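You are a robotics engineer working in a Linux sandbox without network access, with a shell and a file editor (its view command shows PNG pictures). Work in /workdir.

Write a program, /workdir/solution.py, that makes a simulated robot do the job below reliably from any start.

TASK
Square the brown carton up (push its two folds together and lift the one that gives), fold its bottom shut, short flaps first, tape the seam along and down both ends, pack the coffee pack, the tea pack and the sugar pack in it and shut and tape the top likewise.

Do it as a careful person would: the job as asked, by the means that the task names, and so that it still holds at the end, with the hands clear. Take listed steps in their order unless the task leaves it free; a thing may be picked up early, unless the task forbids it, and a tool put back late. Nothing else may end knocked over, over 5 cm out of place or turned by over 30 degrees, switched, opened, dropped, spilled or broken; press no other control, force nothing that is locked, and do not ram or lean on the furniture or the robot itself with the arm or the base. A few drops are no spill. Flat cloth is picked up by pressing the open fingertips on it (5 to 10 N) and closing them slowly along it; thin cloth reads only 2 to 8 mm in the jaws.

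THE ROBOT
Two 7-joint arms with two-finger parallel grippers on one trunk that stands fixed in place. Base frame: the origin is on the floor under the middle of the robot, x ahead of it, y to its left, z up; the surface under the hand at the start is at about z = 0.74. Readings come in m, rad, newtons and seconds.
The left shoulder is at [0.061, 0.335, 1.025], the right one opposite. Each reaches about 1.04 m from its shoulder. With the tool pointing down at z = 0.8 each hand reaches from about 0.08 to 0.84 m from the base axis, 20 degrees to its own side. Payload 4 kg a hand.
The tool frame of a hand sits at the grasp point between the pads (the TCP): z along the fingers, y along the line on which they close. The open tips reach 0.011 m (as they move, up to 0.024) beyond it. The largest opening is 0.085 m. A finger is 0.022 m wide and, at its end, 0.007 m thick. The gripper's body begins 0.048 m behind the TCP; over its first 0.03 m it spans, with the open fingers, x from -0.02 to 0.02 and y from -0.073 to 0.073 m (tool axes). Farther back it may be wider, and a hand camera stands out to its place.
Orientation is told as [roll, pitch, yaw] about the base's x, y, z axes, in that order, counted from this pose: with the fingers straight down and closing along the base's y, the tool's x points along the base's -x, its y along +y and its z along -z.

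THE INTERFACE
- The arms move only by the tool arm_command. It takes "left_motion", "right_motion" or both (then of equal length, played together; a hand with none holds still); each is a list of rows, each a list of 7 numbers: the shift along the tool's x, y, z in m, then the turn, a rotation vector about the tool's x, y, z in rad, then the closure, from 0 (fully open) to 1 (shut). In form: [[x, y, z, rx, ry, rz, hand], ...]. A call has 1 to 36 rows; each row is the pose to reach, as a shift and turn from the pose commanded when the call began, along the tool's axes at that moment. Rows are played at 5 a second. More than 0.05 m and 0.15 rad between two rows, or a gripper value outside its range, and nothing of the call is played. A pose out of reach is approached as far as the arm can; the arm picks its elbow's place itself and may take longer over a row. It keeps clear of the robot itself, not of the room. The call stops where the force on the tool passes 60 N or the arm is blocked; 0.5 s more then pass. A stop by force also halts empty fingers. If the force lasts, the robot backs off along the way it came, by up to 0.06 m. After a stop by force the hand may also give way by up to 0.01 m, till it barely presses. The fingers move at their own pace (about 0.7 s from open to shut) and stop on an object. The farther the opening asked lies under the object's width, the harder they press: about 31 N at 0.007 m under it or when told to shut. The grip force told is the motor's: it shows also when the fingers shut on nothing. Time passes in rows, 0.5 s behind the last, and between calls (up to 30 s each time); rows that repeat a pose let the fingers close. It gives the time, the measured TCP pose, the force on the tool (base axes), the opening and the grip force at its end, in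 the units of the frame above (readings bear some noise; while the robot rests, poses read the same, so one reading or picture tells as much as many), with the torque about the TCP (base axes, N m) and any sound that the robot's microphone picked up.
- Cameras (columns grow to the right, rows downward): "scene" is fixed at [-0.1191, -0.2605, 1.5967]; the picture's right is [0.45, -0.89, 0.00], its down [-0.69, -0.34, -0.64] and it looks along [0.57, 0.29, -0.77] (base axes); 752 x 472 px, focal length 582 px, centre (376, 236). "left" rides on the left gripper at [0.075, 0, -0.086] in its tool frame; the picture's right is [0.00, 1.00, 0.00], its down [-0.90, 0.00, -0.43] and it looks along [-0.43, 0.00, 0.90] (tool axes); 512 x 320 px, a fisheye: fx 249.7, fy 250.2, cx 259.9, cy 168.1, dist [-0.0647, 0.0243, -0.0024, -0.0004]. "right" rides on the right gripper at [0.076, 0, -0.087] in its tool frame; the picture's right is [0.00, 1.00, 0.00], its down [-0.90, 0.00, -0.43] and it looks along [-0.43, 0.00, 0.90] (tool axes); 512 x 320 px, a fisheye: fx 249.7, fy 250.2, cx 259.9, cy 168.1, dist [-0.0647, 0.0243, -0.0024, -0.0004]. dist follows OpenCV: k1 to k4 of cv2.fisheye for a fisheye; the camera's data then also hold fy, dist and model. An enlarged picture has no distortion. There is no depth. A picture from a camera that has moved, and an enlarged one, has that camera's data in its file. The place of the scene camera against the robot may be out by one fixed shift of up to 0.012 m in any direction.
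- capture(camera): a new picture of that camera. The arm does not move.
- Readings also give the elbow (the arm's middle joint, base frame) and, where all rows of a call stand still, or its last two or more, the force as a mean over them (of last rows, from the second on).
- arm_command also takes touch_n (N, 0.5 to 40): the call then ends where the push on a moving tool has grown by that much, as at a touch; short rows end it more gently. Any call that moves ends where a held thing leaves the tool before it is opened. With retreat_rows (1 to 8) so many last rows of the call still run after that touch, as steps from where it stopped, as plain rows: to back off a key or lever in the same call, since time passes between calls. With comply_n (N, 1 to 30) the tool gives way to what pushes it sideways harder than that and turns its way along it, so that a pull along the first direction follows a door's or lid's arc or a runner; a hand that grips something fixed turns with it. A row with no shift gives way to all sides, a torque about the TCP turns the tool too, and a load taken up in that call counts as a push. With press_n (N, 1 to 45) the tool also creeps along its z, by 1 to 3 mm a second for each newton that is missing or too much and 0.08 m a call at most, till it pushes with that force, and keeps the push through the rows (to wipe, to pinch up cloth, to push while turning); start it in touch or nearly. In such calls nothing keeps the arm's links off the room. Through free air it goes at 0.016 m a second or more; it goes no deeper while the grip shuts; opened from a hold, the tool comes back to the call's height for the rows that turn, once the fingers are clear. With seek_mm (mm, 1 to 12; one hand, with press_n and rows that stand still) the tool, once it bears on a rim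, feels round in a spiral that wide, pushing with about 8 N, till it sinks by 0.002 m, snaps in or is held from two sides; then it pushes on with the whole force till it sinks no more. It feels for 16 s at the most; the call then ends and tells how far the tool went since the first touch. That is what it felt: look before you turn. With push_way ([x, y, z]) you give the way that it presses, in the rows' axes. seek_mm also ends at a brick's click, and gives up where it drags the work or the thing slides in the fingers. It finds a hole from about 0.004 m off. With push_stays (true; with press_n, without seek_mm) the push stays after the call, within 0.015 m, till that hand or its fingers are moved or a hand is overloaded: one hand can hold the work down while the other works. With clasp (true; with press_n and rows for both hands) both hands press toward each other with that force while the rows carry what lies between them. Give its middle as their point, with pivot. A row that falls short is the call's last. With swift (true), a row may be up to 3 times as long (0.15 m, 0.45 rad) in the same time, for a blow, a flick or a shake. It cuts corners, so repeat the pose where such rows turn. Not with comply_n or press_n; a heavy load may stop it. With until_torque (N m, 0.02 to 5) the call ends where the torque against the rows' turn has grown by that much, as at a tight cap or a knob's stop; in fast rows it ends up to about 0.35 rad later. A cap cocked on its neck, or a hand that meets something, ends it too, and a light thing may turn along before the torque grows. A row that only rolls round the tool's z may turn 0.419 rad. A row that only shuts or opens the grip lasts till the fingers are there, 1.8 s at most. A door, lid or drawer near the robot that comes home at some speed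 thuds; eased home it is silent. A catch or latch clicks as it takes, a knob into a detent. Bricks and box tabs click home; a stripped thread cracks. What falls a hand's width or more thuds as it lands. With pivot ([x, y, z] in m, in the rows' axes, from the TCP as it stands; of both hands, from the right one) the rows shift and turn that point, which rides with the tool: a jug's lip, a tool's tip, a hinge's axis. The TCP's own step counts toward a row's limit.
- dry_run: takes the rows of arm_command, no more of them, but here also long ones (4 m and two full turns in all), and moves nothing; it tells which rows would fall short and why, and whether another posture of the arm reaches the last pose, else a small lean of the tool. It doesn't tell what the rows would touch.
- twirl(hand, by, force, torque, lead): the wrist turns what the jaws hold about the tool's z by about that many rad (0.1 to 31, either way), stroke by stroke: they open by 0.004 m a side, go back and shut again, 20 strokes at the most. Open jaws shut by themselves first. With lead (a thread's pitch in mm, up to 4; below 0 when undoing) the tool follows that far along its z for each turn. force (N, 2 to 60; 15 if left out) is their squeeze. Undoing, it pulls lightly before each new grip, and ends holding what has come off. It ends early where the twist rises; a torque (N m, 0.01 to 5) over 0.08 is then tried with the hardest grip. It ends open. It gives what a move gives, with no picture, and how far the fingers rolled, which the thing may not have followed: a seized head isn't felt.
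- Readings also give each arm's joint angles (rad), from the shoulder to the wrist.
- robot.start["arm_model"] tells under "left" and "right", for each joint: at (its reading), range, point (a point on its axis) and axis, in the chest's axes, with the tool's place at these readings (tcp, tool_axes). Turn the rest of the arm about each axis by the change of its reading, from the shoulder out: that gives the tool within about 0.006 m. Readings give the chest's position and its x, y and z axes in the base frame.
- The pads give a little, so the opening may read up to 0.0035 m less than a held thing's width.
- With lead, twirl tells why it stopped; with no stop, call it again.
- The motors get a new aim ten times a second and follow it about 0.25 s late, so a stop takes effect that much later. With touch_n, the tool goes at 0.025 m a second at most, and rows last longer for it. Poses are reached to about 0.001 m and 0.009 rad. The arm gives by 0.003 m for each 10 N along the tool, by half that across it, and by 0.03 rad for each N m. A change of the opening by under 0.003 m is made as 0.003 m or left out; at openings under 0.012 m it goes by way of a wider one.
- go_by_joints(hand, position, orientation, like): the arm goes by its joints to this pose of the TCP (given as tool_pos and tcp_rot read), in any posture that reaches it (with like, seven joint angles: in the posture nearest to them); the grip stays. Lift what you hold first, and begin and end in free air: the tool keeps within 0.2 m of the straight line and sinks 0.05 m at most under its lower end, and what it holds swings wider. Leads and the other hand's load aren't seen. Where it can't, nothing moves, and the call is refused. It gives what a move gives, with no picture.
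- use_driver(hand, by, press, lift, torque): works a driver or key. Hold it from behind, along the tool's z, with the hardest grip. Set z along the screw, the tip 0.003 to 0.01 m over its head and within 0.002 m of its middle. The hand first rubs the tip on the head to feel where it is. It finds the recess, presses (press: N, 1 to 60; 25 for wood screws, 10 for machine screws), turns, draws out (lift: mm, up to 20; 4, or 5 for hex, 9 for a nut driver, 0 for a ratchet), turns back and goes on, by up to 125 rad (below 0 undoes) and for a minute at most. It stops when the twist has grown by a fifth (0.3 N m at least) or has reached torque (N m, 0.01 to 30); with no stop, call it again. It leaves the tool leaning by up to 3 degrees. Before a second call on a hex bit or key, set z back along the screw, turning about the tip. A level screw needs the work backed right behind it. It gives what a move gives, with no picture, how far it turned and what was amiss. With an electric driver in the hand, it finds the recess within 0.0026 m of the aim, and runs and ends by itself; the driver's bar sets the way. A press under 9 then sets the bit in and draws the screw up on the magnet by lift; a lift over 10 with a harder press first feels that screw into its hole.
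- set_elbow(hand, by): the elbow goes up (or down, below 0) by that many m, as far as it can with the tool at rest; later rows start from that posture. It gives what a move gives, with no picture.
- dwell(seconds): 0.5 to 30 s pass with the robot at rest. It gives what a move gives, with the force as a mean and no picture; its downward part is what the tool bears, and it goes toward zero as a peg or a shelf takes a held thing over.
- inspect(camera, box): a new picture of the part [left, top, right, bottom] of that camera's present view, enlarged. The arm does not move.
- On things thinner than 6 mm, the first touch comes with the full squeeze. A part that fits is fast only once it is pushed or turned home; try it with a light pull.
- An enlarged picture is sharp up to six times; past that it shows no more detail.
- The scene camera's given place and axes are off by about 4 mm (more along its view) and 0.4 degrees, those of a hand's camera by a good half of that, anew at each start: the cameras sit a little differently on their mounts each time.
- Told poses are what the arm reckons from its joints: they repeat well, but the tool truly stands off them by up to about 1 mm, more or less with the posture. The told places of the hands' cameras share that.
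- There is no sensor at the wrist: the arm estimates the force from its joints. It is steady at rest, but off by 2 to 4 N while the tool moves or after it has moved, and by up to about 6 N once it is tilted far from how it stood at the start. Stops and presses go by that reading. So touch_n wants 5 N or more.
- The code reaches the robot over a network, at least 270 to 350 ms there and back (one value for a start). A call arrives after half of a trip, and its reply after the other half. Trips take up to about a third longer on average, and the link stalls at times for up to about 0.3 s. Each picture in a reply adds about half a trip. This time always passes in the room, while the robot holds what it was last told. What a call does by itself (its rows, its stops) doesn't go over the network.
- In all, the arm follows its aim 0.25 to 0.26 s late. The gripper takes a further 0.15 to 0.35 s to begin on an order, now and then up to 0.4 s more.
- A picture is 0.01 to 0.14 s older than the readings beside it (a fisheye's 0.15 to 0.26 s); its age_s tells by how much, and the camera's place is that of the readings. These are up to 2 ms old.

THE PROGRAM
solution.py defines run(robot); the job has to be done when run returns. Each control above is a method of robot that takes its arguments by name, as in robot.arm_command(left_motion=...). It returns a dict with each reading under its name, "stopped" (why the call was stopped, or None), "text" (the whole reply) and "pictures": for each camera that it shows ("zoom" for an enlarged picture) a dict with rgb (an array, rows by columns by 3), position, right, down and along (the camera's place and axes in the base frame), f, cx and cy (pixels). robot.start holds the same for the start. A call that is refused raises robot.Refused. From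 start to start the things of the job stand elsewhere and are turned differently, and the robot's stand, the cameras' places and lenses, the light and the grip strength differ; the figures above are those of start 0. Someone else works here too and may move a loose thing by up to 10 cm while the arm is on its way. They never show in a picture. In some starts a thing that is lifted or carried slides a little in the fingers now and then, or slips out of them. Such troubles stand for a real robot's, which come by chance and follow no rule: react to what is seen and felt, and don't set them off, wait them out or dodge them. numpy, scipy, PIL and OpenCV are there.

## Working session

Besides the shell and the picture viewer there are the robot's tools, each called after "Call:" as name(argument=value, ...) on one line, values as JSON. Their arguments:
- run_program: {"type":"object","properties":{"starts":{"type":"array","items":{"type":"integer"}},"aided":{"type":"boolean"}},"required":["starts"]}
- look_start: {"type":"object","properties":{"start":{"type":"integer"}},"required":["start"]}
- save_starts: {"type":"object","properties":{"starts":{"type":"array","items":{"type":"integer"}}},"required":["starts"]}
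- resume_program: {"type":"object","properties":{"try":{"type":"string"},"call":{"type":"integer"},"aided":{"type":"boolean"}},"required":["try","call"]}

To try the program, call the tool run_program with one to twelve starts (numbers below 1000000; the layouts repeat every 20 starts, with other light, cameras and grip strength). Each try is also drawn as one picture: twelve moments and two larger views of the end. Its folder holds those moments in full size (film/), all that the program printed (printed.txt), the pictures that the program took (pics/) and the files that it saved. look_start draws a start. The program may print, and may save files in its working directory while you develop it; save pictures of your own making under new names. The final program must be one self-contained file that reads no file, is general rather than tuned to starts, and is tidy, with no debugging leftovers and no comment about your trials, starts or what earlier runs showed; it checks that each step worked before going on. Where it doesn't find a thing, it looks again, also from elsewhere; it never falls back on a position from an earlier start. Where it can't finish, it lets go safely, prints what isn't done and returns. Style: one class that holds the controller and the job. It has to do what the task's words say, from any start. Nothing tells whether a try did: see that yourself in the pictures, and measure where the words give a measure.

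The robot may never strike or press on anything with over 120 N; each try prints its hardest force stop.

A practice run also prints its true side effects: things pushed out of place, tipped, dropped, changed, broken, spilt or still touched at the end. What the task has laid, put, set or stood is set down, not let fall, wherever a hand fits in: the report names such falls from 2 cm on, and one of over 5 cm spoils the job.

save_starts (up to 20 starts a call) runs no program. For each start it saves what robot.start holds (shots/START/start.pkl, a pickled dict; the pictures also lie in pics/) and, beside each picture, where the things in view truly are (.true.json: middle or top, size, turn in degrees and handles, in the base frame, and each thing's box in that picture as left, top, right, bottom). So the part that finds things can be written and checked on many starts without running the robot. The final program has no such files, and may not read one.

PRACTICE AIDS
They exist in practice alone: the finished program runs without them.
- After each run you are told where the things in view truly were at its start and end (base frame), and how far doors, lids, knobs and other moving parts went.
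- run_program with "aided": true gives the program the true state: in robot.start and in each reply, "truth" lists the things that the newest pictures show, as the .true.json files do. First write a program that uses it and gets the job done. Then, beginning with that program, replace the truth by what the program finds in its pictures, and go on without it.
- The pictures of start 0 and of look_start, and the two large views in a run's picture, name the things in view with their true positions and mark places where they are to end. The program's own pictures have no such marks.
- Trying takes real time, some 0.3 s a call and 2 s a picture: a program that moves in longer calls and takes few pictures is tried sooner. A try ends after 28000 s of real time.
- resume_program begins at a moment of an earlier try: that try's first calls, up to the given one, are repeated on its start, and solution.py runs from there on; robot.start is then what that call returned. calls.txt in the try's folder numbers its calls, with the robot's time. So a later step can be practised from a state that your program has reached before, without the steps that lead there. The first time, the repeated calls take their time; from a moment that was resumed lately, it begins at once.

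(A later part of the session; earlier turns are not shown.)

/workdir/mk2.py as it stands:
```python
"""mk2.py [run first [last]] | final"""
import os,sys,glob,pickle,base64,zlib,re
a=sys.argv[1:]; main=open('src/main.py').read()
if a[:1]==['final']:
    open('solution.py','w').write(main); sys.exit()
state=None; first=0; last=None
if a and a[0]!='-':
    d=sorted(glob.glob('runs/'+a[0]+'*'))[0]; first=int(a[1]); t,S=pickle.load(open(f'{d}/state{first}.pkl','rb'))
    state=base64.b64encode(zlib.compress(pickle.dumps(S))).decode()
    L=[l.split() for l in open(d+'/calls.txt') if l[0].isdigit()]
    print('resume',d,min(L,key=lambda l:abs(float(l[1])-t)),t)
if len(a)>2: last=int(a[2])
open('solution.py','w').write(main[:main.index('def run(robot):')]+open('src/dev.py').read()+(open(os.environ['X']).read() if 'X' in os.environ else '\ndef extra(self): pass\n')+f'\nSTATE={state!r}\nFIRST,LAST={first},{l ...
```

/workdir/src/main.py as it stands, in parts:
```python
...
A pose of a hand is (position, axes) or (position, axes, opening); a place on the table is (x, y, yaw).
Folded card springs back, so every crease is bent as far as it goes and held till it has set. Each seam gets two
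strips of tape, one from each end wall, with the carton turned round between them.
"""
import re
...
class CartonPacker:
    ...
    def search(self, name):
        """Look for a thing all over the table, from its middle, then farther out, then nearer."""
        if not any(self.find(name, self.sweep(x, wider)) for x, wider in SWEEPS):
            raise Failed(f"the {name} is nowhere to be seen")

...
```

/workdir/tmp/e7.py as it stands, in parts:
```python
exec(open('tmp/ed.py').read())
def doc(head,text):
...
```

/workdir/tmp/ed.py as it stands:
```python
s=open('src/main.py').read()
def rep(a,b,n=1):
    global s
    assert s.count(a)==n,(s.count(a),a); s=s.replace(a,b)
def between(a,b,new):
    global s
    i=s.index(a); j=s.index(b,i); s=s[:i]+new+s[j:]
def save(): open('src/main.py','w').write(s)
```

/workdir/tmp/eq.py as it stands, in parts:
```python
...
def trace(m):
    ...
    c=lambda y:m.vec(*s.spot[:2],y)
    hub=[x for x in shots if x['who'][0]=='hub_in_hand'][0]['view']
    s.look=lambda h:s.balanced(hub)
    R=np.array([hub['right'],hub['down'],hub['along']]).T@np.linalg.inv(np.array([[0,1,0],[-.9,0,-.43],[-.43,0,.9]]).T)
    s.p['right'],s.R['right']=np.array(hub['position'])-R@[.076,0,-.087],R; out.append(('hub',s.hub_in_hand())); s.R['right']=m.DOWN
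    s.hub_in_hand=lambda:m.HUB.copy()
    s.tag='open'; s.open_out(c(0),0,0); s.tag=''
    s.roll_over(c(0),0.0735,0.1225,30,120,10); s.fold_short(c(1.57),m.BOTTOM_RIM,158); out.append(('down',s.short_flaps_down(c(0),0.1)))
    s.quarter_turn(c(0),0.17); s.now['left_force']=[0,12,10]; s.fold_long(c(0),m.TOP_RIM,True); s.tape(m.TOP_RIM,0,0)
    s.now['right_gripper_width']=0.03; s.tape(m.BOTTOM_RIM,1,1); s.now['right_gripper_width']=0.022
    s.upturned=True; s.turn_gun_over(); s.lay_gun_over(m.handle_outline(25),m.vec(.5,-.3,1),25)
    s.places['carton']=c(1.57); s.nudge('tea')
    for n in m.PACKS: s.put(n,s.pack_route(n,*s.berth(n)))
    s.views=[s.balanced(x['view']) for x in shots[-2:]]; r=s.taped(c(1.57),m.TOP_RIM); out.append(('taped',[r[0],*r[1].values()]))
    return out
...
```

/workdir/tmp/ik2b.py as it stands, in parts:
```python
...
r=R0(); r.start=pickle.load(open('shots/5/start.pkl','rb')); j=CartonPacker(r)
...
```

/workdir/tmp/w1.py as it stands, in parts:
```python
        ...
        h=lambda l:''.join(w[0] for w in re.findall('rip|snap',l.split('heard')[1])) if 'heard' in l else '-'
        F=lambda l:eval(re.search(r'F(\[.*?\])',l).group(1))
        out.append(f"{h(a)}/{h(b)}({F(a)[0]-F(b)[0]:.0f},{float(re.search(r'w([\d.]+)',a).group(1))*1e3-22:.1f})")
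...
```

```bash
cd /workdir && python3 - <<'EOF'
exec(open('tmp/ed.py').read())
rep('''Folded card springs back, so every crease is bent as far as it goes and held till it has set. Each seam gets two
strips of tape, one from each end wall, with the carton turned round between them.
''','''Folded card springs back, so creases are bent past their place where they can be, and held till they have set.
Each seam gets two strips of tape, one from each end wall, with the carton turned round between them.
''')
save()
import glob,re,numpy as np
H=[];F=[]
for f in glob.glob('runs/05[78]*/log.txt')+glob.glob('runs/06[12]*/log.txt'):
    L=open(f).read().split('\n')
    for i,l in enumerate(L):
        if ' hub ' in l and i+1<len(L) and '. tape l[' in L[i+1] and 'grip True' in L[i-1]:
            j=i+1
            while '. tape l[' in L[j+1]: j+=1
            H.append(eval(re.search(r'F(\[.*?\])',L[j]).group(1))[2])
        if '. fold_long l[' in l and ' r[' in l and (i+1==len(L) or 'fold_long' not in L[i+1]):
            F.append(max(eval(x)[2] for x in re.findall(r'F(\[.*?\])',l)))
print(len(H),np.percentile(H,[0,2,10,50,90,98,100])); print(len(F),np.percentile(F,[0,2,10,50,90,98,100]))
EOF
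ls runs/062_start199/pics | head -8; ls runs/062_start199/pics | wc -l; cat runs/062_start199/pics/$(ls runs/062_start199/pics | grep json | tail -1) | head -c 700; sed -n 1,8p runs/062_start199/calls.txt; du -sh runs; df -h . | tail -1
```

```text
201 [ 7.2  8.1  8.6 10.7 12.9 15.1 17.6]
84 [ 6.8    7.132  8.12  10.55  13.24  13.734 15.7  ]
000_left.json
000_left.png
000_right.json
000_right.png
000_scene.json
000_scene.png
007_left.json
007_left.png
224
{"position": [0.5203, -0.2657, 1.1722], "right": [-1.0, 0.0009, -0.001], "down": [0.0001, 0.8136, 0.5815], "along": [0.0013, 0.5815, -0.8136], "f": 249.7, "cx": 259.9, "cy": 168.1, "fy": 250.2, "dist": [-0.0647, 0.0243, -0.0024, -0.0004], "model": "fisheye", "age_s": 0.218}1 1.6 s arm_command
2 14.7 s go_by_joints
3 28.2 s go_by_joints
4 29.2 s arm_command
5 29.5 s capture
6 29.9 s capture
7 32.9 s go_by_joints
8 35.9 s go_by_joints
7.2G	runs
/dev/vda        252G  8.6G   73G  11% /
```

```bash
cd /workdir && python3 mk2.py final && cp src/main.py tmp/main_063.py && grep -nE "truth|open\(|pickle|STATE|debug" solution.py; python3 -c "import solution"
```

```text
(no output)
```

Call:
run_program(starts=[200,201,202,203,204,205,206,207,208,209,210,211])

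```text
start 200: the program ran to its end; ended at 1562 s after 535 calls; force stops 0; side effects: none; picture: runs/063_start200/film.png
truly, at the start (base frame, m): brown carton middle [0.347, 0.003, 0.742], turned -96.0 degrees; coffee pack middle [0.525, 0.168, 0.76], turned -167.0 degrees; brown carton inside top [0.303, 0.008, 0.813], turned -96.0 degrees; tea pack middle [0.363, 0.199, 0.759], turned -129.0 degrees; sugar pack middle [0.533, 0.272, 0.756], turned 118.0 degrees; brown carton left wall middle [0.35, 0.033, 0.748], turned to 2.0 degrees (shut 90.0, open 0.0); brown carton back wall middle [0.331, -0.136, 0.751], turned to 178.0 degrees (shut 90.0, open 0.0); brown carton left top flap middle [0.432, 0.024, 0.748], turned to 0.0 degrees (shut 90.0, open 0.0); brown carton front top flap middle [0.433, -0.007, 0.742], turned to 0.0 degrees (shut 90.0, open 0.0); brown carton back top flap middle [0.417, -0.146, 0.751], turned to 0.0 degrees (shut 90.0, open 0.0); serving board middle [0.43, 0.515, 0.748], turned -90.0 degrees; brown carton left bottom flap middle [0.268, 0.042, 0.748], turned to 0.0 degrees (shut 90.0, open 0.0); brown carton front bottom flap middle [0.261, 0.013, 0.742], turned to 0.0 degrees (shut 90.0, open 0.0); brown carton back bottom flap middle [0.245, -0.126, 0.751], turned to 0.0 degrees (shut 90.0, open 0.0); setting leaflet middle [0.733, 0.63, 0.873], turned -90.0 degrees; carton leaflet middle [0.706, -0.094, 0.873], turned -94.0 degrees
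truly, at the end (base frame, m): brown carton middle [0.462, 0.001, 0.792], turned -91.0 degrees; brown carton right top flap middle [0.391, -0.063, 0.839], turned to 89.9 degrees (shut 90.0, open 0.0); brown carton left top flap middle [0.391, 0.07, 0.839], turned to 89.9 degrees (shut 90.0, open 0.0); brown carton right wall middle [0.389, -0.098, 0.792], turned to 90.9 degrees (shut 90.0, open 0.0); brown carton left wall middle [0.392, 0.105, 0.792], turned to 90.9 degrees (shut 90.0, open 0.0); brown carton front top flap middle [0.427, 0.002, 0.843], turned to 90.2 degrees (shut 90.0, open 0.0); brown carton back top flap middle [0.354, 0.005, 0.843], turned to 90.2 degrees (shut 90.0, open 0.0); red tape gun middle [0.409, -0.359, 0.769], turned 5.0 degrees; brown carton back wall middle [0.319, 0.005, 0.792], turned to 89.1 degrees (shut 90.0, open 0.0); carton leaflet middle [0.706, -0.094, 0.873], turned -94.0 degrees
truly, parts that move: brown carton left wall turns from 90 (shut) to 0 (open) degrees: 2 at the start, 2 to 133.7 on the way, 90.9 at the end; brown carton back wall turns from 90 (shut) to 0 (open) degrees: 178 at the start, 46.3 to 178 on the way, 89.1 at the end; brown carton left top flap turns from 90 (shut) to 0 (open) degrees: 0 at the start, 0 to 105.2 on the way, 89.9 at the end; brown carton front top flap turns from 90 (shut) to 0 (open) degrees: 0 at the start, -1.5 to 90.3 on the way, 90.2 at the end; brown carton back top flap turns from 90 (shut) to 0 (open) degrees: 0 at the start, -0.2 to 91.1 on the way, 90.2 at the end; brown carton left bottom flap turns from 90 (shut) to 0 (open) degrees: 0 at the start, 0 to 148.5 on the way, 89.7 at the end; brown carton front bottom flap turns from 90 (shut) to 0 (open) degrees: 0 at the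 start, 0 to 90.3 on the way, 90 at the end; brown carton back bottom flap turns from 90 (shut) to 0 (open) degrees: 0 at the start, 0 to 90.3 on the way, 90 at the end
Done: find the things
Done: make room for the carton
Done: square the carton up
Done: fold the bottom shut
Done: tape the bottom
Done: turn the carton upright
Done: pack the coffee, the tea and the sugar
Done: fold the top shut
Done: tape the top

start 201: the program ran to its end; ended at 1621 s after 566 calls; force stops 0; side effects: none; picture: runs/063_start201/film.png
truly, at the start (base frame, m): brown carton middle [0.387, -0.133, 0.742], turned -69.0 degrees; coffee pack middle [0.378, 0.068, 0.76], turned 88.0 degrees; brown carton inside top [0.346, -0.15, 0.813], turned -69.0 degrees; tea pack middle [0.363, 0.184, 0.759], turned -127.0 degrees; sugar pack middle [0.497, 0.082, 0.756], turned 101.0 degrees; brown carton back wall middle [0.438, -0.264, 0.751], turned to 178.0 degrees (shut 90.0, open 0.0); brown carton back top flap middle [0.518, -0.232, 0.751], turned to 0.0 degrees (shut 90.0, open 0.0); brown carton back bottom flap middle [0.358, -0.295, 0.751], turned to 0.0 degrees (shut 90.0, open 0.0); brown carton right bottom flap middle [0.372, -0.322, 0.744], turned to -0.0 degrees (shut 90.0, open 0.0); brown carton front top flap middle [0.468, -0.102, 0.742], turned to 0.0 degrees (shut 90.0, open 0.0); brown carton left wall middle [0.376, -0.105, 0.748], turned to 2.0 degrees (shut 90.0, open 0.0); brown carton left top flap middle [0.453, -0.075, 0.748], turned to 0.0 degrees (shut 90.0, open 0.0); brown carton front bottom flap middle [0.307, -0.165, 0.742], turned to 0.0 degrees (shut 90.0, open 0.0); red tape gun middle [0.53, -0.482, 0.769], turned 3.0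 degrees; brown carton left bottom flap middle [0.299, -0.135, 0.748], turned to 0.0 degrees (shut 90.0, open 0.0); carton leaflet middle [0.745, -0.109, 0.873], turned -98.0 degrees
truly, at the end (base frame, m): brown carton middle [0.486, -0.127, 0.792], turned -90.0 degrees; brown carton left top flap middle [0.414, -0.059, 0.839], turned to 89.8 degrees (shut 90.0, open 0.0); brown carton right top flap middle [0.414, -0.191, 0.839], turned to 89.8 degrees (shut 90.0, open 0.0); brown carton left wall middle [0.415, -0.023, 0.792], turned to 90.9 degrees (shut 90.0, open 0.0); brown carton right wall middle [0.413, -0.227, 0.792], turned to 90.9 degrees (shut 90.0, open 0.0); brown carton back top flap middle [0.378, -0.124, 0.843], turned to 90.1 degrees (shut 90.0, open 0.0); brown carton front top flap middle [0.45, -0.126, 0.843], turned to 90.2 degrees (shut 90.0, open 0.0); brown carton back wall middle [0.342, -0.123, 0.792], turned to 89.1 degrees (shut 90.0, open 0.0); red tape gun middle [0.543, -0.488, 0.769], turned 3.0 degrees
truly, parts that move: brown carton back wall turns from 90 (shut) to 0 (open) degrees: 178 at the start, 45 to 178 on the way, 89.1 at the end; brown carton back top flap turns from 90 (shut) to 0 (open) degrees: 0 at the start, -0.3 to 91.1 on the way, 90.1 at the end; brown carton back bottom flap turns from 90 (shut) to 0 (open) degrees: 0 at the start, 0 to 90.3 on the way, 90 at the end; brown carton right bottom flap turns from 90 (shut) to 0 (open) degrees: -0 at the start, -0 to 149.9 on the way, 89.7 at the end; brown carton front top flap turns from 90 (shut) to 0 (open) degrees: 0 at the start, -1.2 to 90.3 on the way, 90.2 at the end; brown carton left wall turns from 90 (shut) to 0 (open) degrees: 2 at the start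, 2 to 135 on the way, 90.9 at the end; brown carton left top flap turns from 90 (shut) to 0 (open) degrees: 0 at the start, 0 to 105.2 on the way, 89.8 at the end; brown carton front bottom flap turns from 90 (shut) to 0 (open) degrees: 0 at the start, 0 to 90.3 on the way, 90 at the end
Done: find the things
Done: make room for the carton
Done: square the carton up
Done: fold the bottom shut
Done: tape the bottom
Done: turn the carton upright
Done: pack the coffee, the tea and the sugar
Done: fold the top shut
The hands look for the tape gun, because the right hand lost what it held.
Done: tape the top

start 202: the program ran to its end; ended at 1721 s after 605 calls; force stops 0; side effects: none; picture: runs/063_start202/film.png
truly, at the start (base frame, m): brown carton middle [0.597, -0.014, 0.742], turned -86.0 degrees; coffee pack middle [0.437, 0.176, 0.76], turned 91.0 degrees; brown carton inside top [0.552, -0.017, 0.813], turned -86.0 degrees; tea pack middle [0.697, 0.23, 0.759], turned -75.0 degrees; sugar pack middle [0.563, 0.228, 0.756], turned -180.0 degrees; brown carton back bottom flap middle [0.52, -0.16, 0.751], turned to 0.0 degrees (shut 90.0, open 0.0); brown carton front bottom flap middle [0.511, -0.02, 0.742], turned to 0.0 degrees (shut 90.0, open 0.0); brown carton right bottom flap middle [0.526, -0.19, 0.744], turned to -0.0 degrees (shut 90.0, open 0.0); brown carton left bottom flap middle [0.513, 0.01, 0.748], turned to 0.0 degrees (shut 90.0, open 0.0); brown carton back wall middle [0.607, -0.154, 0.751], turned to 178.0 degrees (shut 90.0, open 0.0); brown carton left wall middle [0.595, 0.016, 0.748], turned to 2.0 degrees (shut 90.0, open 0.0); serving board middle [0.58, 0.515, 0.748], turned -90.0 degrees; red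 tape gun middle [0.537, -0.336, 0.769], turned 3.0 degrees; brown carton left top flap middle [0.677, 0.021, 0.748], turned to 0.0 degrees (shut 90.0, open 0.0); brown carton back top flap middle [0.693, -0.148, 0.751], turned to 0.0 degrees (shut 90.0, open 0.0); brown carton right top flap middle [0.691, -0.178, 0.744], turned to -0.0 degrees (shut 90.0, open 0.0)
truly, at the end (base frame, m): brown carton middle [0.561, 0.024, 0.792], turned -89.0 degrees; brown carton right top flap middle [0.492, -0.041, 0.839], turned to 89.7 degrees (shut 90.0, open 0.0); brown carton left top flap middle [0.487, 0.091, 0.839], turned to 89.7 degrees (shut 90.0, open 0.0); brown carton right wall middle [0.491, -0.077, 0.792], turned to 91.4 degrees (shut 90.0, open 0.0); brown carton left wall middle [0.488, 0.127, 0.792], turned to 91.4 degrees (shut 90.0, open 0.0); brown carton front top flap middle [0.526, 0.024, 0.843], turned to 90.1 degrees (shut 90.0, open 0.0); brown carton back top flap middle [0.453, 0.026, 0.843], turned to 90.1 degrees (shut 90.0, open 0.0); brown carton back wall middle [0.418, 0.025, 0.792], turned to 88.6 degrees (shut 90.0, open 0.0); red tape gun middle [0.534, -0.339, 0.769], turned 3.0 degrees; carton leaflet middle [0.834, -0.115, 0.873], turned -86.0 degrees
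truly, parts that move: brown carton back bottom flap turns from 90 (shut) to 0 (open) degrees: 0 at the start, 0 to 90.3 on the way, 90 at the end; brown carton front bottom flap turns from 90 (shut) to 0 (open) degrees: 0 at the start, 0 to 90.3 on the way, 90 at the end; brown carton right bottom flap turns from 90 (shut) to 0 (open) degrees: -0 at the start, -0 to 147.7 on the way, 89.7 at the end; brown carton left bottom flap turns from 90 (shut) to 0 (open) degrees: 0 at the start, 0 to 149.3 on the way, 89.7 at the end; brown carton back wall turns from 90 (shut) to 0 (open) degrees: 178 at the start, 45 to 178 on the way, 88.6 at the end; brown carton left wall turns from 90 (shut) to 0 (open) degrees: 2 at the start, 2 to 135 on the way, 91.4 at the end; brown carton left top flap turns from 90 (shut) to 0 (open) degrees: 0 at the start, 0 to 104.5 on the way, 89.7 at the end; brown carton back top flap turns from 90 (shut) to 0 (open) degrees: 0 at the start, -0.7 to 90.3 on the way, 90.1 at the end
Done: find the things
Done: make room for the carton
Done: square the carton up
Done: fold the bottom shut
Done: tape the bottom
Done: turn the carton upright
Done: pack the coffee, the tea and the sugar
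Done: fold the top shut
Done: tape the top

start 203: the program ran to its end; ended at 1622 s after 549 calls; force stops 0; side effects: none; picture: runs/063_start203/film.png
truly, at the start (base frame, m): brown carton middle [0.479, -0.249, 0.742], turned -82.0 degrees; coffee pack middle [0.444, 0.131, 0.76], turned -164.0 degrees; brown carton inside top [0.435, -0.255, 0.813], turned -82.0 degrees; tea pack middle [0.608, -0.086, 0.759], turned 145.0 degrees; sugar pack middle [0.475, -0.057, 0.756], turned 156.0 degrees; brown carton back wall middle [0.499, -0.387, 0.751], turned to 178.0 degrees (shut 90.0, open 0.0); brown carton back bottom flap middle [0.413, -0.4, 0.751], turned to 0.0 degrees (shut 90.0, open 0.0); brown carton back top flap middle [0.584, -0.375, 0.751], turned to 0.0 degrees (shut 90.0, open 0.0); red tape gun middle [0.522, -0.583, 0.769], turned 1.0 degrees; brown carton front bottom flap middle [0.393, -0.261, 0.742], turned to 0.0 degrees (shut 90.0, open 0.0); brown carton left wall middle [0.474, -0.219, 0.748], turned to 2.0 degrees (shut 90.0, open 0.0); brown carton front top flap middle [0.564, -0.237, 0.742], turned to 0.0 degrees (shut 90.0, open 0.0); brown carton left bottom flap middle [0.393, -0.231, 0.748], turned to 0.0 degrees (shut 90.0, open 0.0); brown carton left top flap middle [0.556, -0.207, 0.748], turned to 0.0 degrees (shut 90.0, open 0.0); carton leaflet middle [0.826, -0.232, 0.873], turned -91.0 degrees; serving board middle [0.53, 0.365, 0.748], turned -90.0 degrees
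truly, at the end (base frame, m): brown carton middle [0.521, -0.141, 0.792], turned -91.0 degrees; brown carton left top flap middle [0.452, -0.077, 0.839], turned to 89.9 degrees (shut 90.0, open 0.0); brown carton right top flap middle [0.447, -0.209, 0.839], turned to 89.9 degrees (shut 90.0, open 0.0); brown carton left wall middle [0.451, -0.041, 0.792], turned to 87.4 degrees (shut 90.0, open 0.0); brown carton right wall middle [0.447, -0.245, 0.792], turned to 87.4 degrees (shut 90.0, open 0.0); brown carton front top flap middle [0.485, -0.14, 0.843], turned to 90.2 degrees (shut 90.0, open 0.0); brown carton back top flap middle [0.413, -0.145, 0.843], turned to 90.2 degrees (shut 90.0, open 0.0); brown carton back wall middle [0.377, -0.145, 0.792], turned to 92.6 degrees (shut 90.0, open 0.0); red tape gun middle [0.52, -0.588, 0.769], turned 3.0 degrees
truly, parts that move: brown carton back wall turns from 90 (shut) to 0 (open) degrees: 178 at the start, 45 to 178 on the way, 92.6 at the end; brown carton back bottom flap turns from 90 (shut) to 0 (open) degrees: 0 at the start, 0 to 90.3 on the way, 90 at the end; brown carton back top flap turns from 90 (shut) to 0 (open) degrees: 0 at the start, -0.6 to 90.7 on the way, 90.2 at the end; brown carton front bottom flap turns from 90 (shut) to 0 (open) degrees: 0 at the start, 0 to 90.3 on the way, 90 at the end; brown carton left wall turns from 90 (shut) to 0 (open) degrees: 2 at the start, 2 to 135 on the way, 87.4 at the end; brown carton front top flap turns from 90 (shut) to 0 (open) degrees: 0 at the start, -0.2 to 90.3 on the way, 90.2 at the end; brown carton left bottom flap turns from 90 (shut) to 0 (open) degrees: 0 at the start, 0 to 148.2 on the way, 89.7 at the end; brown carton left top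 flap turns from 90 (shut) to 0 (open) degrees: 0 at the start, 0 to 105.2 on the way, 89.9 at the end
Done: find the things
Done: make room for the carton
Done: square the carton up
Done: fold the bottom shut
Done: tape the bottom
Done: turn the carton upright
Done: pack the coffee, the tea and the sugar
Done: fold the top shut
Done: tape the top

start 204: the program ran to its end; ended at 1594 s after 538 calls; force stops 0; side effects: none; picture: runs/063_start204/film.png
truly, at the start (base frame, m): brown carton middle [0.477, -0.167, 0.742], turned -113.0 degrees; coffee pack middle [0.404, 0.047, 0.76], turned 16.0 degrees; brown carton inside top [0.436, -0.15, 0.813], turned -113.0 degrees; tea pack middle [0.351, 0.186, 0.759], turned 96.0 degrees; sugar pack middle [0.51, 0.113, 0.756], turned -91.0 degrees; brown carton back wall middle [0.423, -0.296, 0.751], turned to 178.0 degrees (shut 90.0, open 0.0); brown carton back top flap middle [0.502, -0.329, 0.751], turned to 0.0 degrees (shut 90.0, open 0.0); brown carton front top flap middle [0.557, -0.201, 0.742], turned to 0.0 degrees (shut 90.0, open 0.0); brown carton left wall middle [0.489, -0.139, 0.748], turned to 2.0 degrees (shut 90.0, open 0.0); brown carton left top flap middle [0.565, -0.171, 0.748], turned to 0.0 degrees (shut 90.0, open 0.0); brown carton right wall middle [0.411, -0.324, 0.744], turned to 2.0 degrees (shut 90.0, open 0.0); brown carton right top flap middle [0.487, -0.356, 0.744], turned to -0.0 degrees (shut 90.0, open 0.0); brown carton back bottom flap middle [0.343, -0.262, 0.751], turned to 0.0 degrees (shut 90.0, open 0.0); brown carton front bottom flap middle [0.398, -0.133, 0.742], turned to 0.0 degrees (shut 90.0, open 0.0); brown carton left bottom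 flap middle [0.413, -0.107, 0.748], turned to 0.0 degrees (shut 90.0, open 0.0); brown carton right bottom flap middle [0.335, -0.291, 0.744], turned to -0.0 degrees (shut 90.0, open 0.0)
truly, at the end (base frame, m): brown carton middle [0.521, -0.135, 0.792], turned -91.0 degrees; brown carton left top flap middle [0.45, -0.068, 0.839], turned to 89.8 degrees (shut 90.0, open 0.0); brown carton right top flap middle [0.448, -0.2, 0.839], turned to 89.8 degrees (shut 90.0, open 0.0); brown carton left wall middle [0.45, -0.032, 0.792], turned to 89.5 degrees (shut 90.0, open 0.0); brown carton right wall middle [0.448, -0.236, 0.792], turned to 89.5 degrees (shut 90.0, open 0.0); brown carton front top flap middle [0.485, -0.134, 0.843], turned to 90.1 degrees (shut 90.0, open 0.0); brown carton back top flap middle [0.413, -0.134, 0.843], turned to 90.1 degrees (shut 90.0, open 0.0); brown carton back wall middle [0.377, -0.134, 0.792], turned to 90.5 degrees (shut 90.0, open 0.0); red tape gun middle [0.492, -0.508, 0.769], turned 16.0 degrees
truly, parts that move: brown carton back wall turns from 90 (shut) to 0 (open) degrees: 178 at the start, 45 to 178 on the way, 90.5 at the end; brown carton back top flap turns from 90 (shut) to 0 (open) degrees: 0 at the start, -0.4 to 91.3 on the way, 90.1 at the end; brown carton front top flap turns from 90 (shut) to 0 (open) degrees: 0 at the start, -1 to 90.3 on the way, 90.1 at the end; brown carton left wall turns from 90 (shut) to 0 (open) degrees: 2 at the start, 2 to 135 on the way, 89.5 at the end; brown carton left top flap turns from 90 (shut) to 0 (open) degrees: 0 at the start, 0 to 105.2 on the way, 89.8 at the end; brown carton right wall turns from 90 (shut) to 0 (open) degrees: 2 at the start, 2 to 135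 on the way, 89.5 at the end; brown carton right top flap turns from 90 (shut) to 0 (open) degrees: -0 at the start, -0 to 105.6 on the way, 89.8 at the end; brown carton back bottom flap turns from 90 (shut) to 0 (open) degrees: 0 at the start, 0 to 90.3 on the way, 90 at the end
Done: find the things
Done: make room for the carton
Done: square the carton up
Done: fold the bottom shut
Done: tape the bottom
Done: turn the carton upright
Done: pack the coffee, the tea and the sugar
Done: fold the top shut
Done: tape the top

start 205: the program ran to its end; ended at 1563 s after 523 calls; force stops 0; side effects: none; picture: runs/063_start205/film.png
truly, at the start (base frame, m): brown carton middle [0.446, -0.055, 0.742], turned -76.0 degrees; coffee pack middle [0.324, 0.219, 0.76], turned 125.0 degrees; brown carton inside top [0.403, -0.066, 0.813], turned -76.0 degrees; tea pack middle [0.453, 0.132, 0.759], turned -40.0 degrees; sugar pack middle [0.668, 0.156, 0.756], turned 117.0 degrees; brown carton back wall middle [0.48, -0.191, 0.751], turned to 178.0 degrees (shut 90.0, open 0.0); brown carton back top flap middle [0.564, -0.17, 0.751], turned to 0.0 degrees (shut 90.0, open 0.0); serving board middle [0.48, 0.465, 0.748], turned -90.0 degrees; brown carton back bottom flap middle [0.396, -0.212, 0.751], turned to 0.0 degrees (shut 90.0, open 0.0); red tape gun middle [0.457, -0.407, 0.769], turned 0.0 degrees; carton leaflet middle [0.766, -0.149, 0.873], turned -92.0 degrees; brown carton front top flap middle [0.53, -0.034, 0.742], turned to 0.0 degrees (shut 90.0, open 0.0); brown carton left wall middle [0.438, -0.026, 0.748], turned to 2.0 degrees (shut 90.0, open 0.0); brown carton left top flap middle [0.518, -0.006, 0.748], turned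 to 0.0 degrees (shut 90.0, open 0.0); brown carton front bottom flap middle [0.362, -0.077, 0.742], turned to 0.0 degrees (shut 90.0, open 0.0); brown carton left bottom flap middle [0.359, -0.046, 0.748], turned to 0.0 degrees (shut 90.0, open 0.0)
truly, at the end (base frame, m): brown carton middle [0.522, -0.04, 0.792], turned -91.0 degrees; brown carton right top flap middle [0.45, -0.106, 0.839], turned to 89.9 degrees (shut 90.0, open 0.0); brown carton left top flap middle [0.451, 0.027, 0.839], turned to 89.9 degrees (shut 90.0, open 0.0); brown carton right wall middle [0.449, -0.141, 0.792], turned to 89.9 degrees (shut 90.0, open 0.0); brown carton left wall middle [0.451, 0.062, 0.792], turned to 89.9 degrees (shut 90.0, open 0.0); brown carton back top flap middle [0.414, -0.039, 0.843], turned to 90.2 degrees (shut 90.0, open 0.0); brown carton front top flap middle [0.486, -0.04, 0.843], turned to 90.2 degrees (shut 90.0, open 0.0); red tape gun middle [0.46, -0.406, 0.769], turned 0.0 degrees; brown carton back wall middle [0.378, -0.039, 0.792], turned to 90.1 degrees (shut 90.0, open 0.0); carton leaflet middle [0.766, -0.149, 0.873], turned -92.0 degrees
truly, parts that move: brown carton back wall turns from 90 (shut) to 0 (open) degrees: 178 at the start, 45 to 178 on the way, 90.1 at the end; brown carton back top flap turns from 90 (shut) to 0 (open) degrees: 0 at the start, -0.8 to 91.4 on the way, 90.2 at the end; brown carton back bottom flap turns from 90 (shut) to 0 (open) degrees: 0 at the start, 0 to 90.3 on the way, 90 at the end; brown carton front top flap turns from 90 (shut) to 0 (open) degrees: 0 at the start, -1.1 to 90.3 on the way, 90.2 at the end; brown carton left wall turns from 90 (shut) to 0 (open) degrees: 2 at the start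, 2 to 135 on the way, 89.9 at the end; brown carton left top flap turns from 90 (shut) to 0 (open) degrees: 0 at the start, 0 to 105.2 on the way, 89.9 at the end; brown carton front bottom flap turns from 90 (shut) to 0 (open) degrees: 0 at the start, 0 to 90.3 on the way, 90 at the end; brown carton left bottom flap turns from 90 (shut) to 0 (open) degrees: 0 at the start, 0 to 148.2 on the way, 89.7 at the end
Done: find the things
Done: make room for the carton
Done: square the carton up
Done: fold the bottom shut
Done: tape the bottom
Done: turn the carton upright
Done: pack the coffee, the tea and the sugar
Done: fold the top shut
Done: tape the top

start 206: the program ran to its end; ended at 1644 s after 558 calls; force stops 0; side effects: none; picture: runs/063_start206/film.png
truly, at the start (base frame, m): brown carton middle [0.576, -0.155, 0.742], turned -115.0 degrees; coffee pack middle [0.494, 0.106, 0.76], turned 6.0 degrees; brown carton inside top [0.535, -0.136, 0.813], turned -115.0 degrees; tea pack middle [0.492, 0.198, 0.759], turned -88.0 degrees; sugar pack middle [0.655, 0.046, 0.756], turned 102.0 degrees; brown carton back wall middle [0.515, -0.282, 0.751], turned to 178.0 degrees (shut 90.0, open 0.0); brown carton back top flap middle [0.593, -0.319, 0.751], turned to 0.0 degrees (shut 90.0, open 0.0); brown carton back bottom flap middle [0.438, -0.245, 0.751], turned to 0.0 degrees (shut 90.0, open 0.0); red tape gun middle [0.524, -0.513, 0.769], turned 5.0 degrees; brown carton front top flap middle [0.654, -0.193, 0.742], turned to 0.0 degrees (shut 90.0, open 0.0); brown carton left wall middle [0.589, -0.128, 0.748], turned to 2.0 degrees (shut 90.0, open 0.0); brown carton left top flap middle [0.663, -0.164, 0.748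], turned to 0.0 degrees (shut 90.0, open 0.0); brown carton front bottom flap middle [0.498, -0.118, 0.742], turned to 0.0 degrees (shut 90.0, open 0.0); brown carton left bottom flap middle [0.514, -0.093, 0.748], turned to 0.0 degrees (shut 90.0, open 0.0); serving board middle [0.53, 0.415, 0.748], turned -90.0 degrees; carton leaflet middle [0.834, -0.185, 0.873], turned -90.0 degrees
truly, at the end (base frame, m): brown carton middle [0.521, -0.144, 0.792], turned -91.0 degrees; brown carton right top flap middle [0.448, -0.211, 0.839], turned to 89.9 degrees (shut 90.0, open 0.0); brown carton left top flap middle [0.45, -0.079, 0.839], turned to 89.9 degrees (shut 90.0, open 0.0); brown carton right wall middle [0.448, -0.247, 0.792], turned to 88.9 degrees (shut 90.0, open 0.0); brown carton left wall middle [0.45, -0.043, 0.792], turned to 88.9 degrees (shut 90.0, open 0.0); brown carton back top flap middle [0.413, -0.146, 0.843], turned to 90.2 degrees (shut 90.0, open 0.0); brown carton front top flap middle [0.485, -0.144, 0.843], turned to 90.2 degrees (shut 90.0, open 0.0); brown carton back wall middle [0.377, -0.145, 0.792], turned to 91.1 degrees (shut 90.0, open 0.0); red tape gun middle [0.523, -0.518, 0.769], turned 5.0 degrees
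truly, parts that move: brown carton back wall turns from 90 (shut) to 0 (open) degrees: 178 at the start, 45.4 to 178 on the way, 91.1 at the end; brown carton back top flap turns from 90 (shut) to 0 (open) degrees: 0 at the start, -0.2 to 91.2 on the way, 90.2 at the end; brown carton back bottom flap turns from 90 (shut) to 0 (open) degrees: 0 at the start, 0 to 90.3 on the way, 90 at the end; brown carton front top flap turns from 90 (shut) to 0 (open) degrees: 0 at the start, -0.8 to 90.3 on the way, 90.2 at the end; brown carton left wall turns from 90 (shut) to 0 (open) degrees: 2 at the start, 2 to 134.6 on the way, 88.9 at the end; brown carton left top flap turns from 90 (shut) to 0 (open) degrees: 0 at the start, 0 to 105.5 on the way, 89.9 at the end; brown carton front bottom flap turns from 90 (shut) to 0 (open) degrees: 0 at the start, 0 to 90.3 on the way, 90 at the end; brown carton left bottom flap turns from 90 (shut) to 0 (open) degrees: 0 at the start, 0 to 147.6 on the way, 89.7 at the end
Done: find the things
Done: make room for the carton
Done: square the carton up
Done: fold the bottom shut
Done: tape the bottom
Done: turn the carton upright
Done: pack the coffee, the tea and the sugar
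Done: fold the top shut
Done: tape the top

start 207: the program ran to its end; ended at 1718 s after 591 calls; force stops 0; side effects: none; picture: runs/063_start207/film.png
truly, at the start (base frame, m): brown carton middle [0.493, -0.123, 0.742], turned -54.0 degrees; coffee pack middle [0.43, 0.086, 0.76], turned -125.0 degrees; brown carton inside top [0.456, -0.149, 0.813], turned -54.0 degrees; tea pack middle [0.608, 0.074, 0.759], turned 173.0 degrees; sugar pack middle [0.652, 0.199, 0.756], turned 62.0 degrees; brown carton back bottom flap middle [0.504, -0.287, 0.751], turned to 0.0 degrees (shut 90.0, open 0.0); brown carton back wall middle [0.574, -0.237, 0.751], turned to 178.0 degrees (shut 90.0, open 0.0); brown carton right bottom flap middle [0.524, -0.31, 0.744], turned to -0.0 degrees (shut 90.0, open 0.0); brown carton front bottom flap middle [0.422, -0.173, 0.742], turned to 0.0 degrees (shut 90.0, open 0.0); brown carton left bottom flap middle [0.408, -0.147, 0.748], turned to 0.0 degrees (shut 90.0, open 0.0); brown carton left wall middle [0.475, -0.099, 0.748], turned to 2.0 degrees (shut 90.0, open 0.0); brown carton back top flap middle [0.644, -0.187, 0.751], turned to 0.0 degrees (shut 90.0, open 0.0); brown carton front top flap middle [0.563, -0.073, 0.742], turned to 0.0 degrees (shut 90.0, open 0.0); brown carton left top flap middle [0.542, -0.051, 0.748], turned to 0.0 degrees (shut 90.0, open 0.0); serving board middle [0.58, 0.415, 0.748], turned -90.0 degrees; carton leaflet middle [0.85, -0.133, 0.873], turned -84.0 degrees
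truly, at the end (base frame, m): brown carton middle [0.556, -0.117, 0.792], turned -91.0 degrees; brown carton right top flap middle [0.484, -0.183, 0.839], turned to 89.8 degrees (shut 90.0, open 0.0); brown carton left top flap middle [0.485, -0.051, 0.839], turned to 89.8 degrees (shut 90.0, open 0.0); brown carton right wall middle [0.484, -0.219, 0.792], turned to 89.4 degrees (shut 90.0, open 0.0); brown carton left wall middle [0.485, -0.015, 0.792], turned to 89.4 degrees (shut 90.0, open 0.0); brown carton back top flap middle [0.448, -0.117, 0.843], turned to 90.1 degrees (shut 90.0, open 0.0); brown carton front top flap middle [0.521, -0.117, 0.843], turned to 90.2 degrees (shut 90.0, open 0.0); brown carton back wall middle [0.413, -0.117, 0.792], turned to 90.6 degrees (shut 90.0, open 0.0); red tape gun middle [0.677, -0.524, 0.769], turned 9.0 degrees
truly, parts that move: brown carton back bottom flap turns from 90 (shut) to 0 (open) degrees: 0 at the start, 0 to 90.3 on the way, 90 at the end; brown carton back wall turns from 90 (shut) to 0 (open) degrees: 178 at the start, 45 to 178 on the way, 90.6 at the end; brown carton right bottom flap turns from 90 (shut) to 0 (open) degrees: -0 at the start, -0 to 151.1 on the way, 89.7 at the end; brown carton front bottom flap turns from 90 (shut) to 0 (open) degrees: 0 at the start, 0 to 90.3 on the way, 90 at the end; brown carton left bottom flap turns from 90 (shut) to 0 (open) degrees: 0 at the start, 0 to 147.4 on the way, 89.7 at the end; brown carton left wall turns from 90 (shut) to 0 (open) degrees: 2 at the start, 2 to 135 on the way, 89.4 at the end; brown carton back top flap turns from 90 (shut) to 0 (open) degrees: 0 at the start, -0.7 to 91.3 on the way, 90.1 at the end; brown carton front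 top flap turns from 90 (shut) to 0 (open) degrees: 0 at the start, 0 to 90.3 on the way, 90.2 at the end
Done: find the things
Done: make room for the carton
Done: square the carton up
Done: fold the bottom shut
Done: tape the bottom
Done: turn the carton upright
The coffee slipped out of the hand; looking for it.
Done: pack the coffee, the tea and the sugar
Done: fold the top shut
The hands look for the tape gun, because the right hand lost what it held.
Done: tape the top

start 208: the program ran to its end; ended at 1616 s after 543 calls; force stops 0; side effects: none; picture: runs/063_start208/film.png
truly, at the start (base frame, m): brown carton middle [0.551, -0.068, 0.742], turned -81.0 degrees; coffee pack middle [0.409, 0.087, 0.76], turned 87.0 degrees; brown carton inside top [0.507, -0.075, 0.813], turned -81.0 degrees; tea pack middle [0.469, 0.196, 0.759], turned -149.0 degrees; sugar pack middle [0.679, 0.097, 0.756], turned -84.0 degrees; brown carton back bottom flap middle [0.489, -0.22, 0.751], turned to 0.0 degrees (shut 90.0, open 0.0); brown carton back wall middle [0.574, -0.206, 0.751], turned to 178.0 degrees (shut 90.0, open 0.0); red tape gun middle [0.555, -0.404, 0.769], turned 26.0 degrees; brown carton front bottom flap middle [0.466, -0.082, 0.742], turned to 0.0 degrees (shut 90.0, open 0.0); brown carton back top flap middle [0.659, -0.192, 0.751], turned to 0.0 degrees (shut 90.0, open 0.0); brown carton left bottom flap middle [0.465, -0.051, 0.748], turned to 0.0 degrees (shut 90.0, open 0.0); brown carton left wall middle [0.546, -0.038, 0.748], turned to 2.0 degrees (shut 90.0, open 0.0); brown carton front top flap middle [0.636, -0.054, 0.742], turned to 0.0 degrees (shut 90.0, open 0.0); brown carton left top flap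 middle [0.628, -0.025, 0.748], turned to 0.0 degrees (shut 90.0, open 0.0); serving board middle [0.53, 0.465, 0.748], turned -90.0 degrees; carton leaflet middle [0.834, -0.135, 0.873], turned -90.0 degrees
truly, at the end (base frame, m): brown carton middle [0.522, -0.033, 0.792], turned -91.0 degrees; brown carton right top flap middle [0.448, -0.099, 0.839], turned to 89.8 degrees (shut 90.0, open 0.0); brown carton left top flap middle [0.452, 0.033, 0.839], turned to 89.8 degrees (shut 90.0, open 0.0); brown carton right wall middle [0.448, -0.135, 0.792], turned to 88.1 degrees (shut 90.0, open 0.0); brown carton left wall middle [0.452, 0.069, 0.792], turned to 88.1 degrees (shut 90.0, open 0.0); brown carton back top flap middle [0.414, -0.035, 0.843], turned to 90.2 degrees (shut 90.0, open 0.0); brown carton front top flap middle [0.486, -0.032, 0.843], turned to 90.2 degrees (shut 90.0, open 0.0); brown carton back wall middle [0.378, -0.034, 0.792], turned to 91.9 degrees (shut 90.0, open 0.0); red tape gun middle [0.552, -0.409, 0.769], turned 25.0 degrees
truly, parts that move: brown carton back bottom flap turns from 90 (shut) to 0 (open) degrees: 0 at the start, 0 to 90.3 on the way, 90 at the end; brown carton back wall turns from 90 (shut) to 0 (open) degrees: 178 at the start, 45 to 178 on the way, 91.9 at the end; brown carton front bottom flap turns from 90 (shut) to 0 (open) degrees: 0 at the start, 0 to 90.3 on the way, 90 at the end; brown carton back top flap turns from 90 (shut) to 0 (open) degrees: 0 at the start, -0.3 to 90.9 on the way, 90.2 at the end; brown carton left bottom flap turns from 90 (shut) to 0 (open) degrees: 0 at the start, 0 to 147.8 on the way, 89.7 at the end; brown carton left wall turns from 90 (shut) to 0 (open) degrees: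 2 at the start, 2 to 135 on the way, 88.1 at the end; brown carton front top flap turns from 90 (shut) to 0 (open) degrees: 0 at the start, -0.6 to 90.3 on the way, 90.2 at the end; brown carton left top flap turns from 90 (shut) to 0 (open) degrees: 0 at the start, 0 to 105.1 on the way, 89.8 at the end
Done: find the things
Done: make room for the carton
Done: square the carton up
Done: fold the bottom shut
Done: tape the bottom
Done: turn the carton upright
Done: pack the coffee, the tea and the sugar
Done: fold the top shut
Done: tape the top

start 209: the program ran to its end; ended at 1532 s after 520 calls; force stops 0; side effects: none; picture: runs/063_start209/film.png
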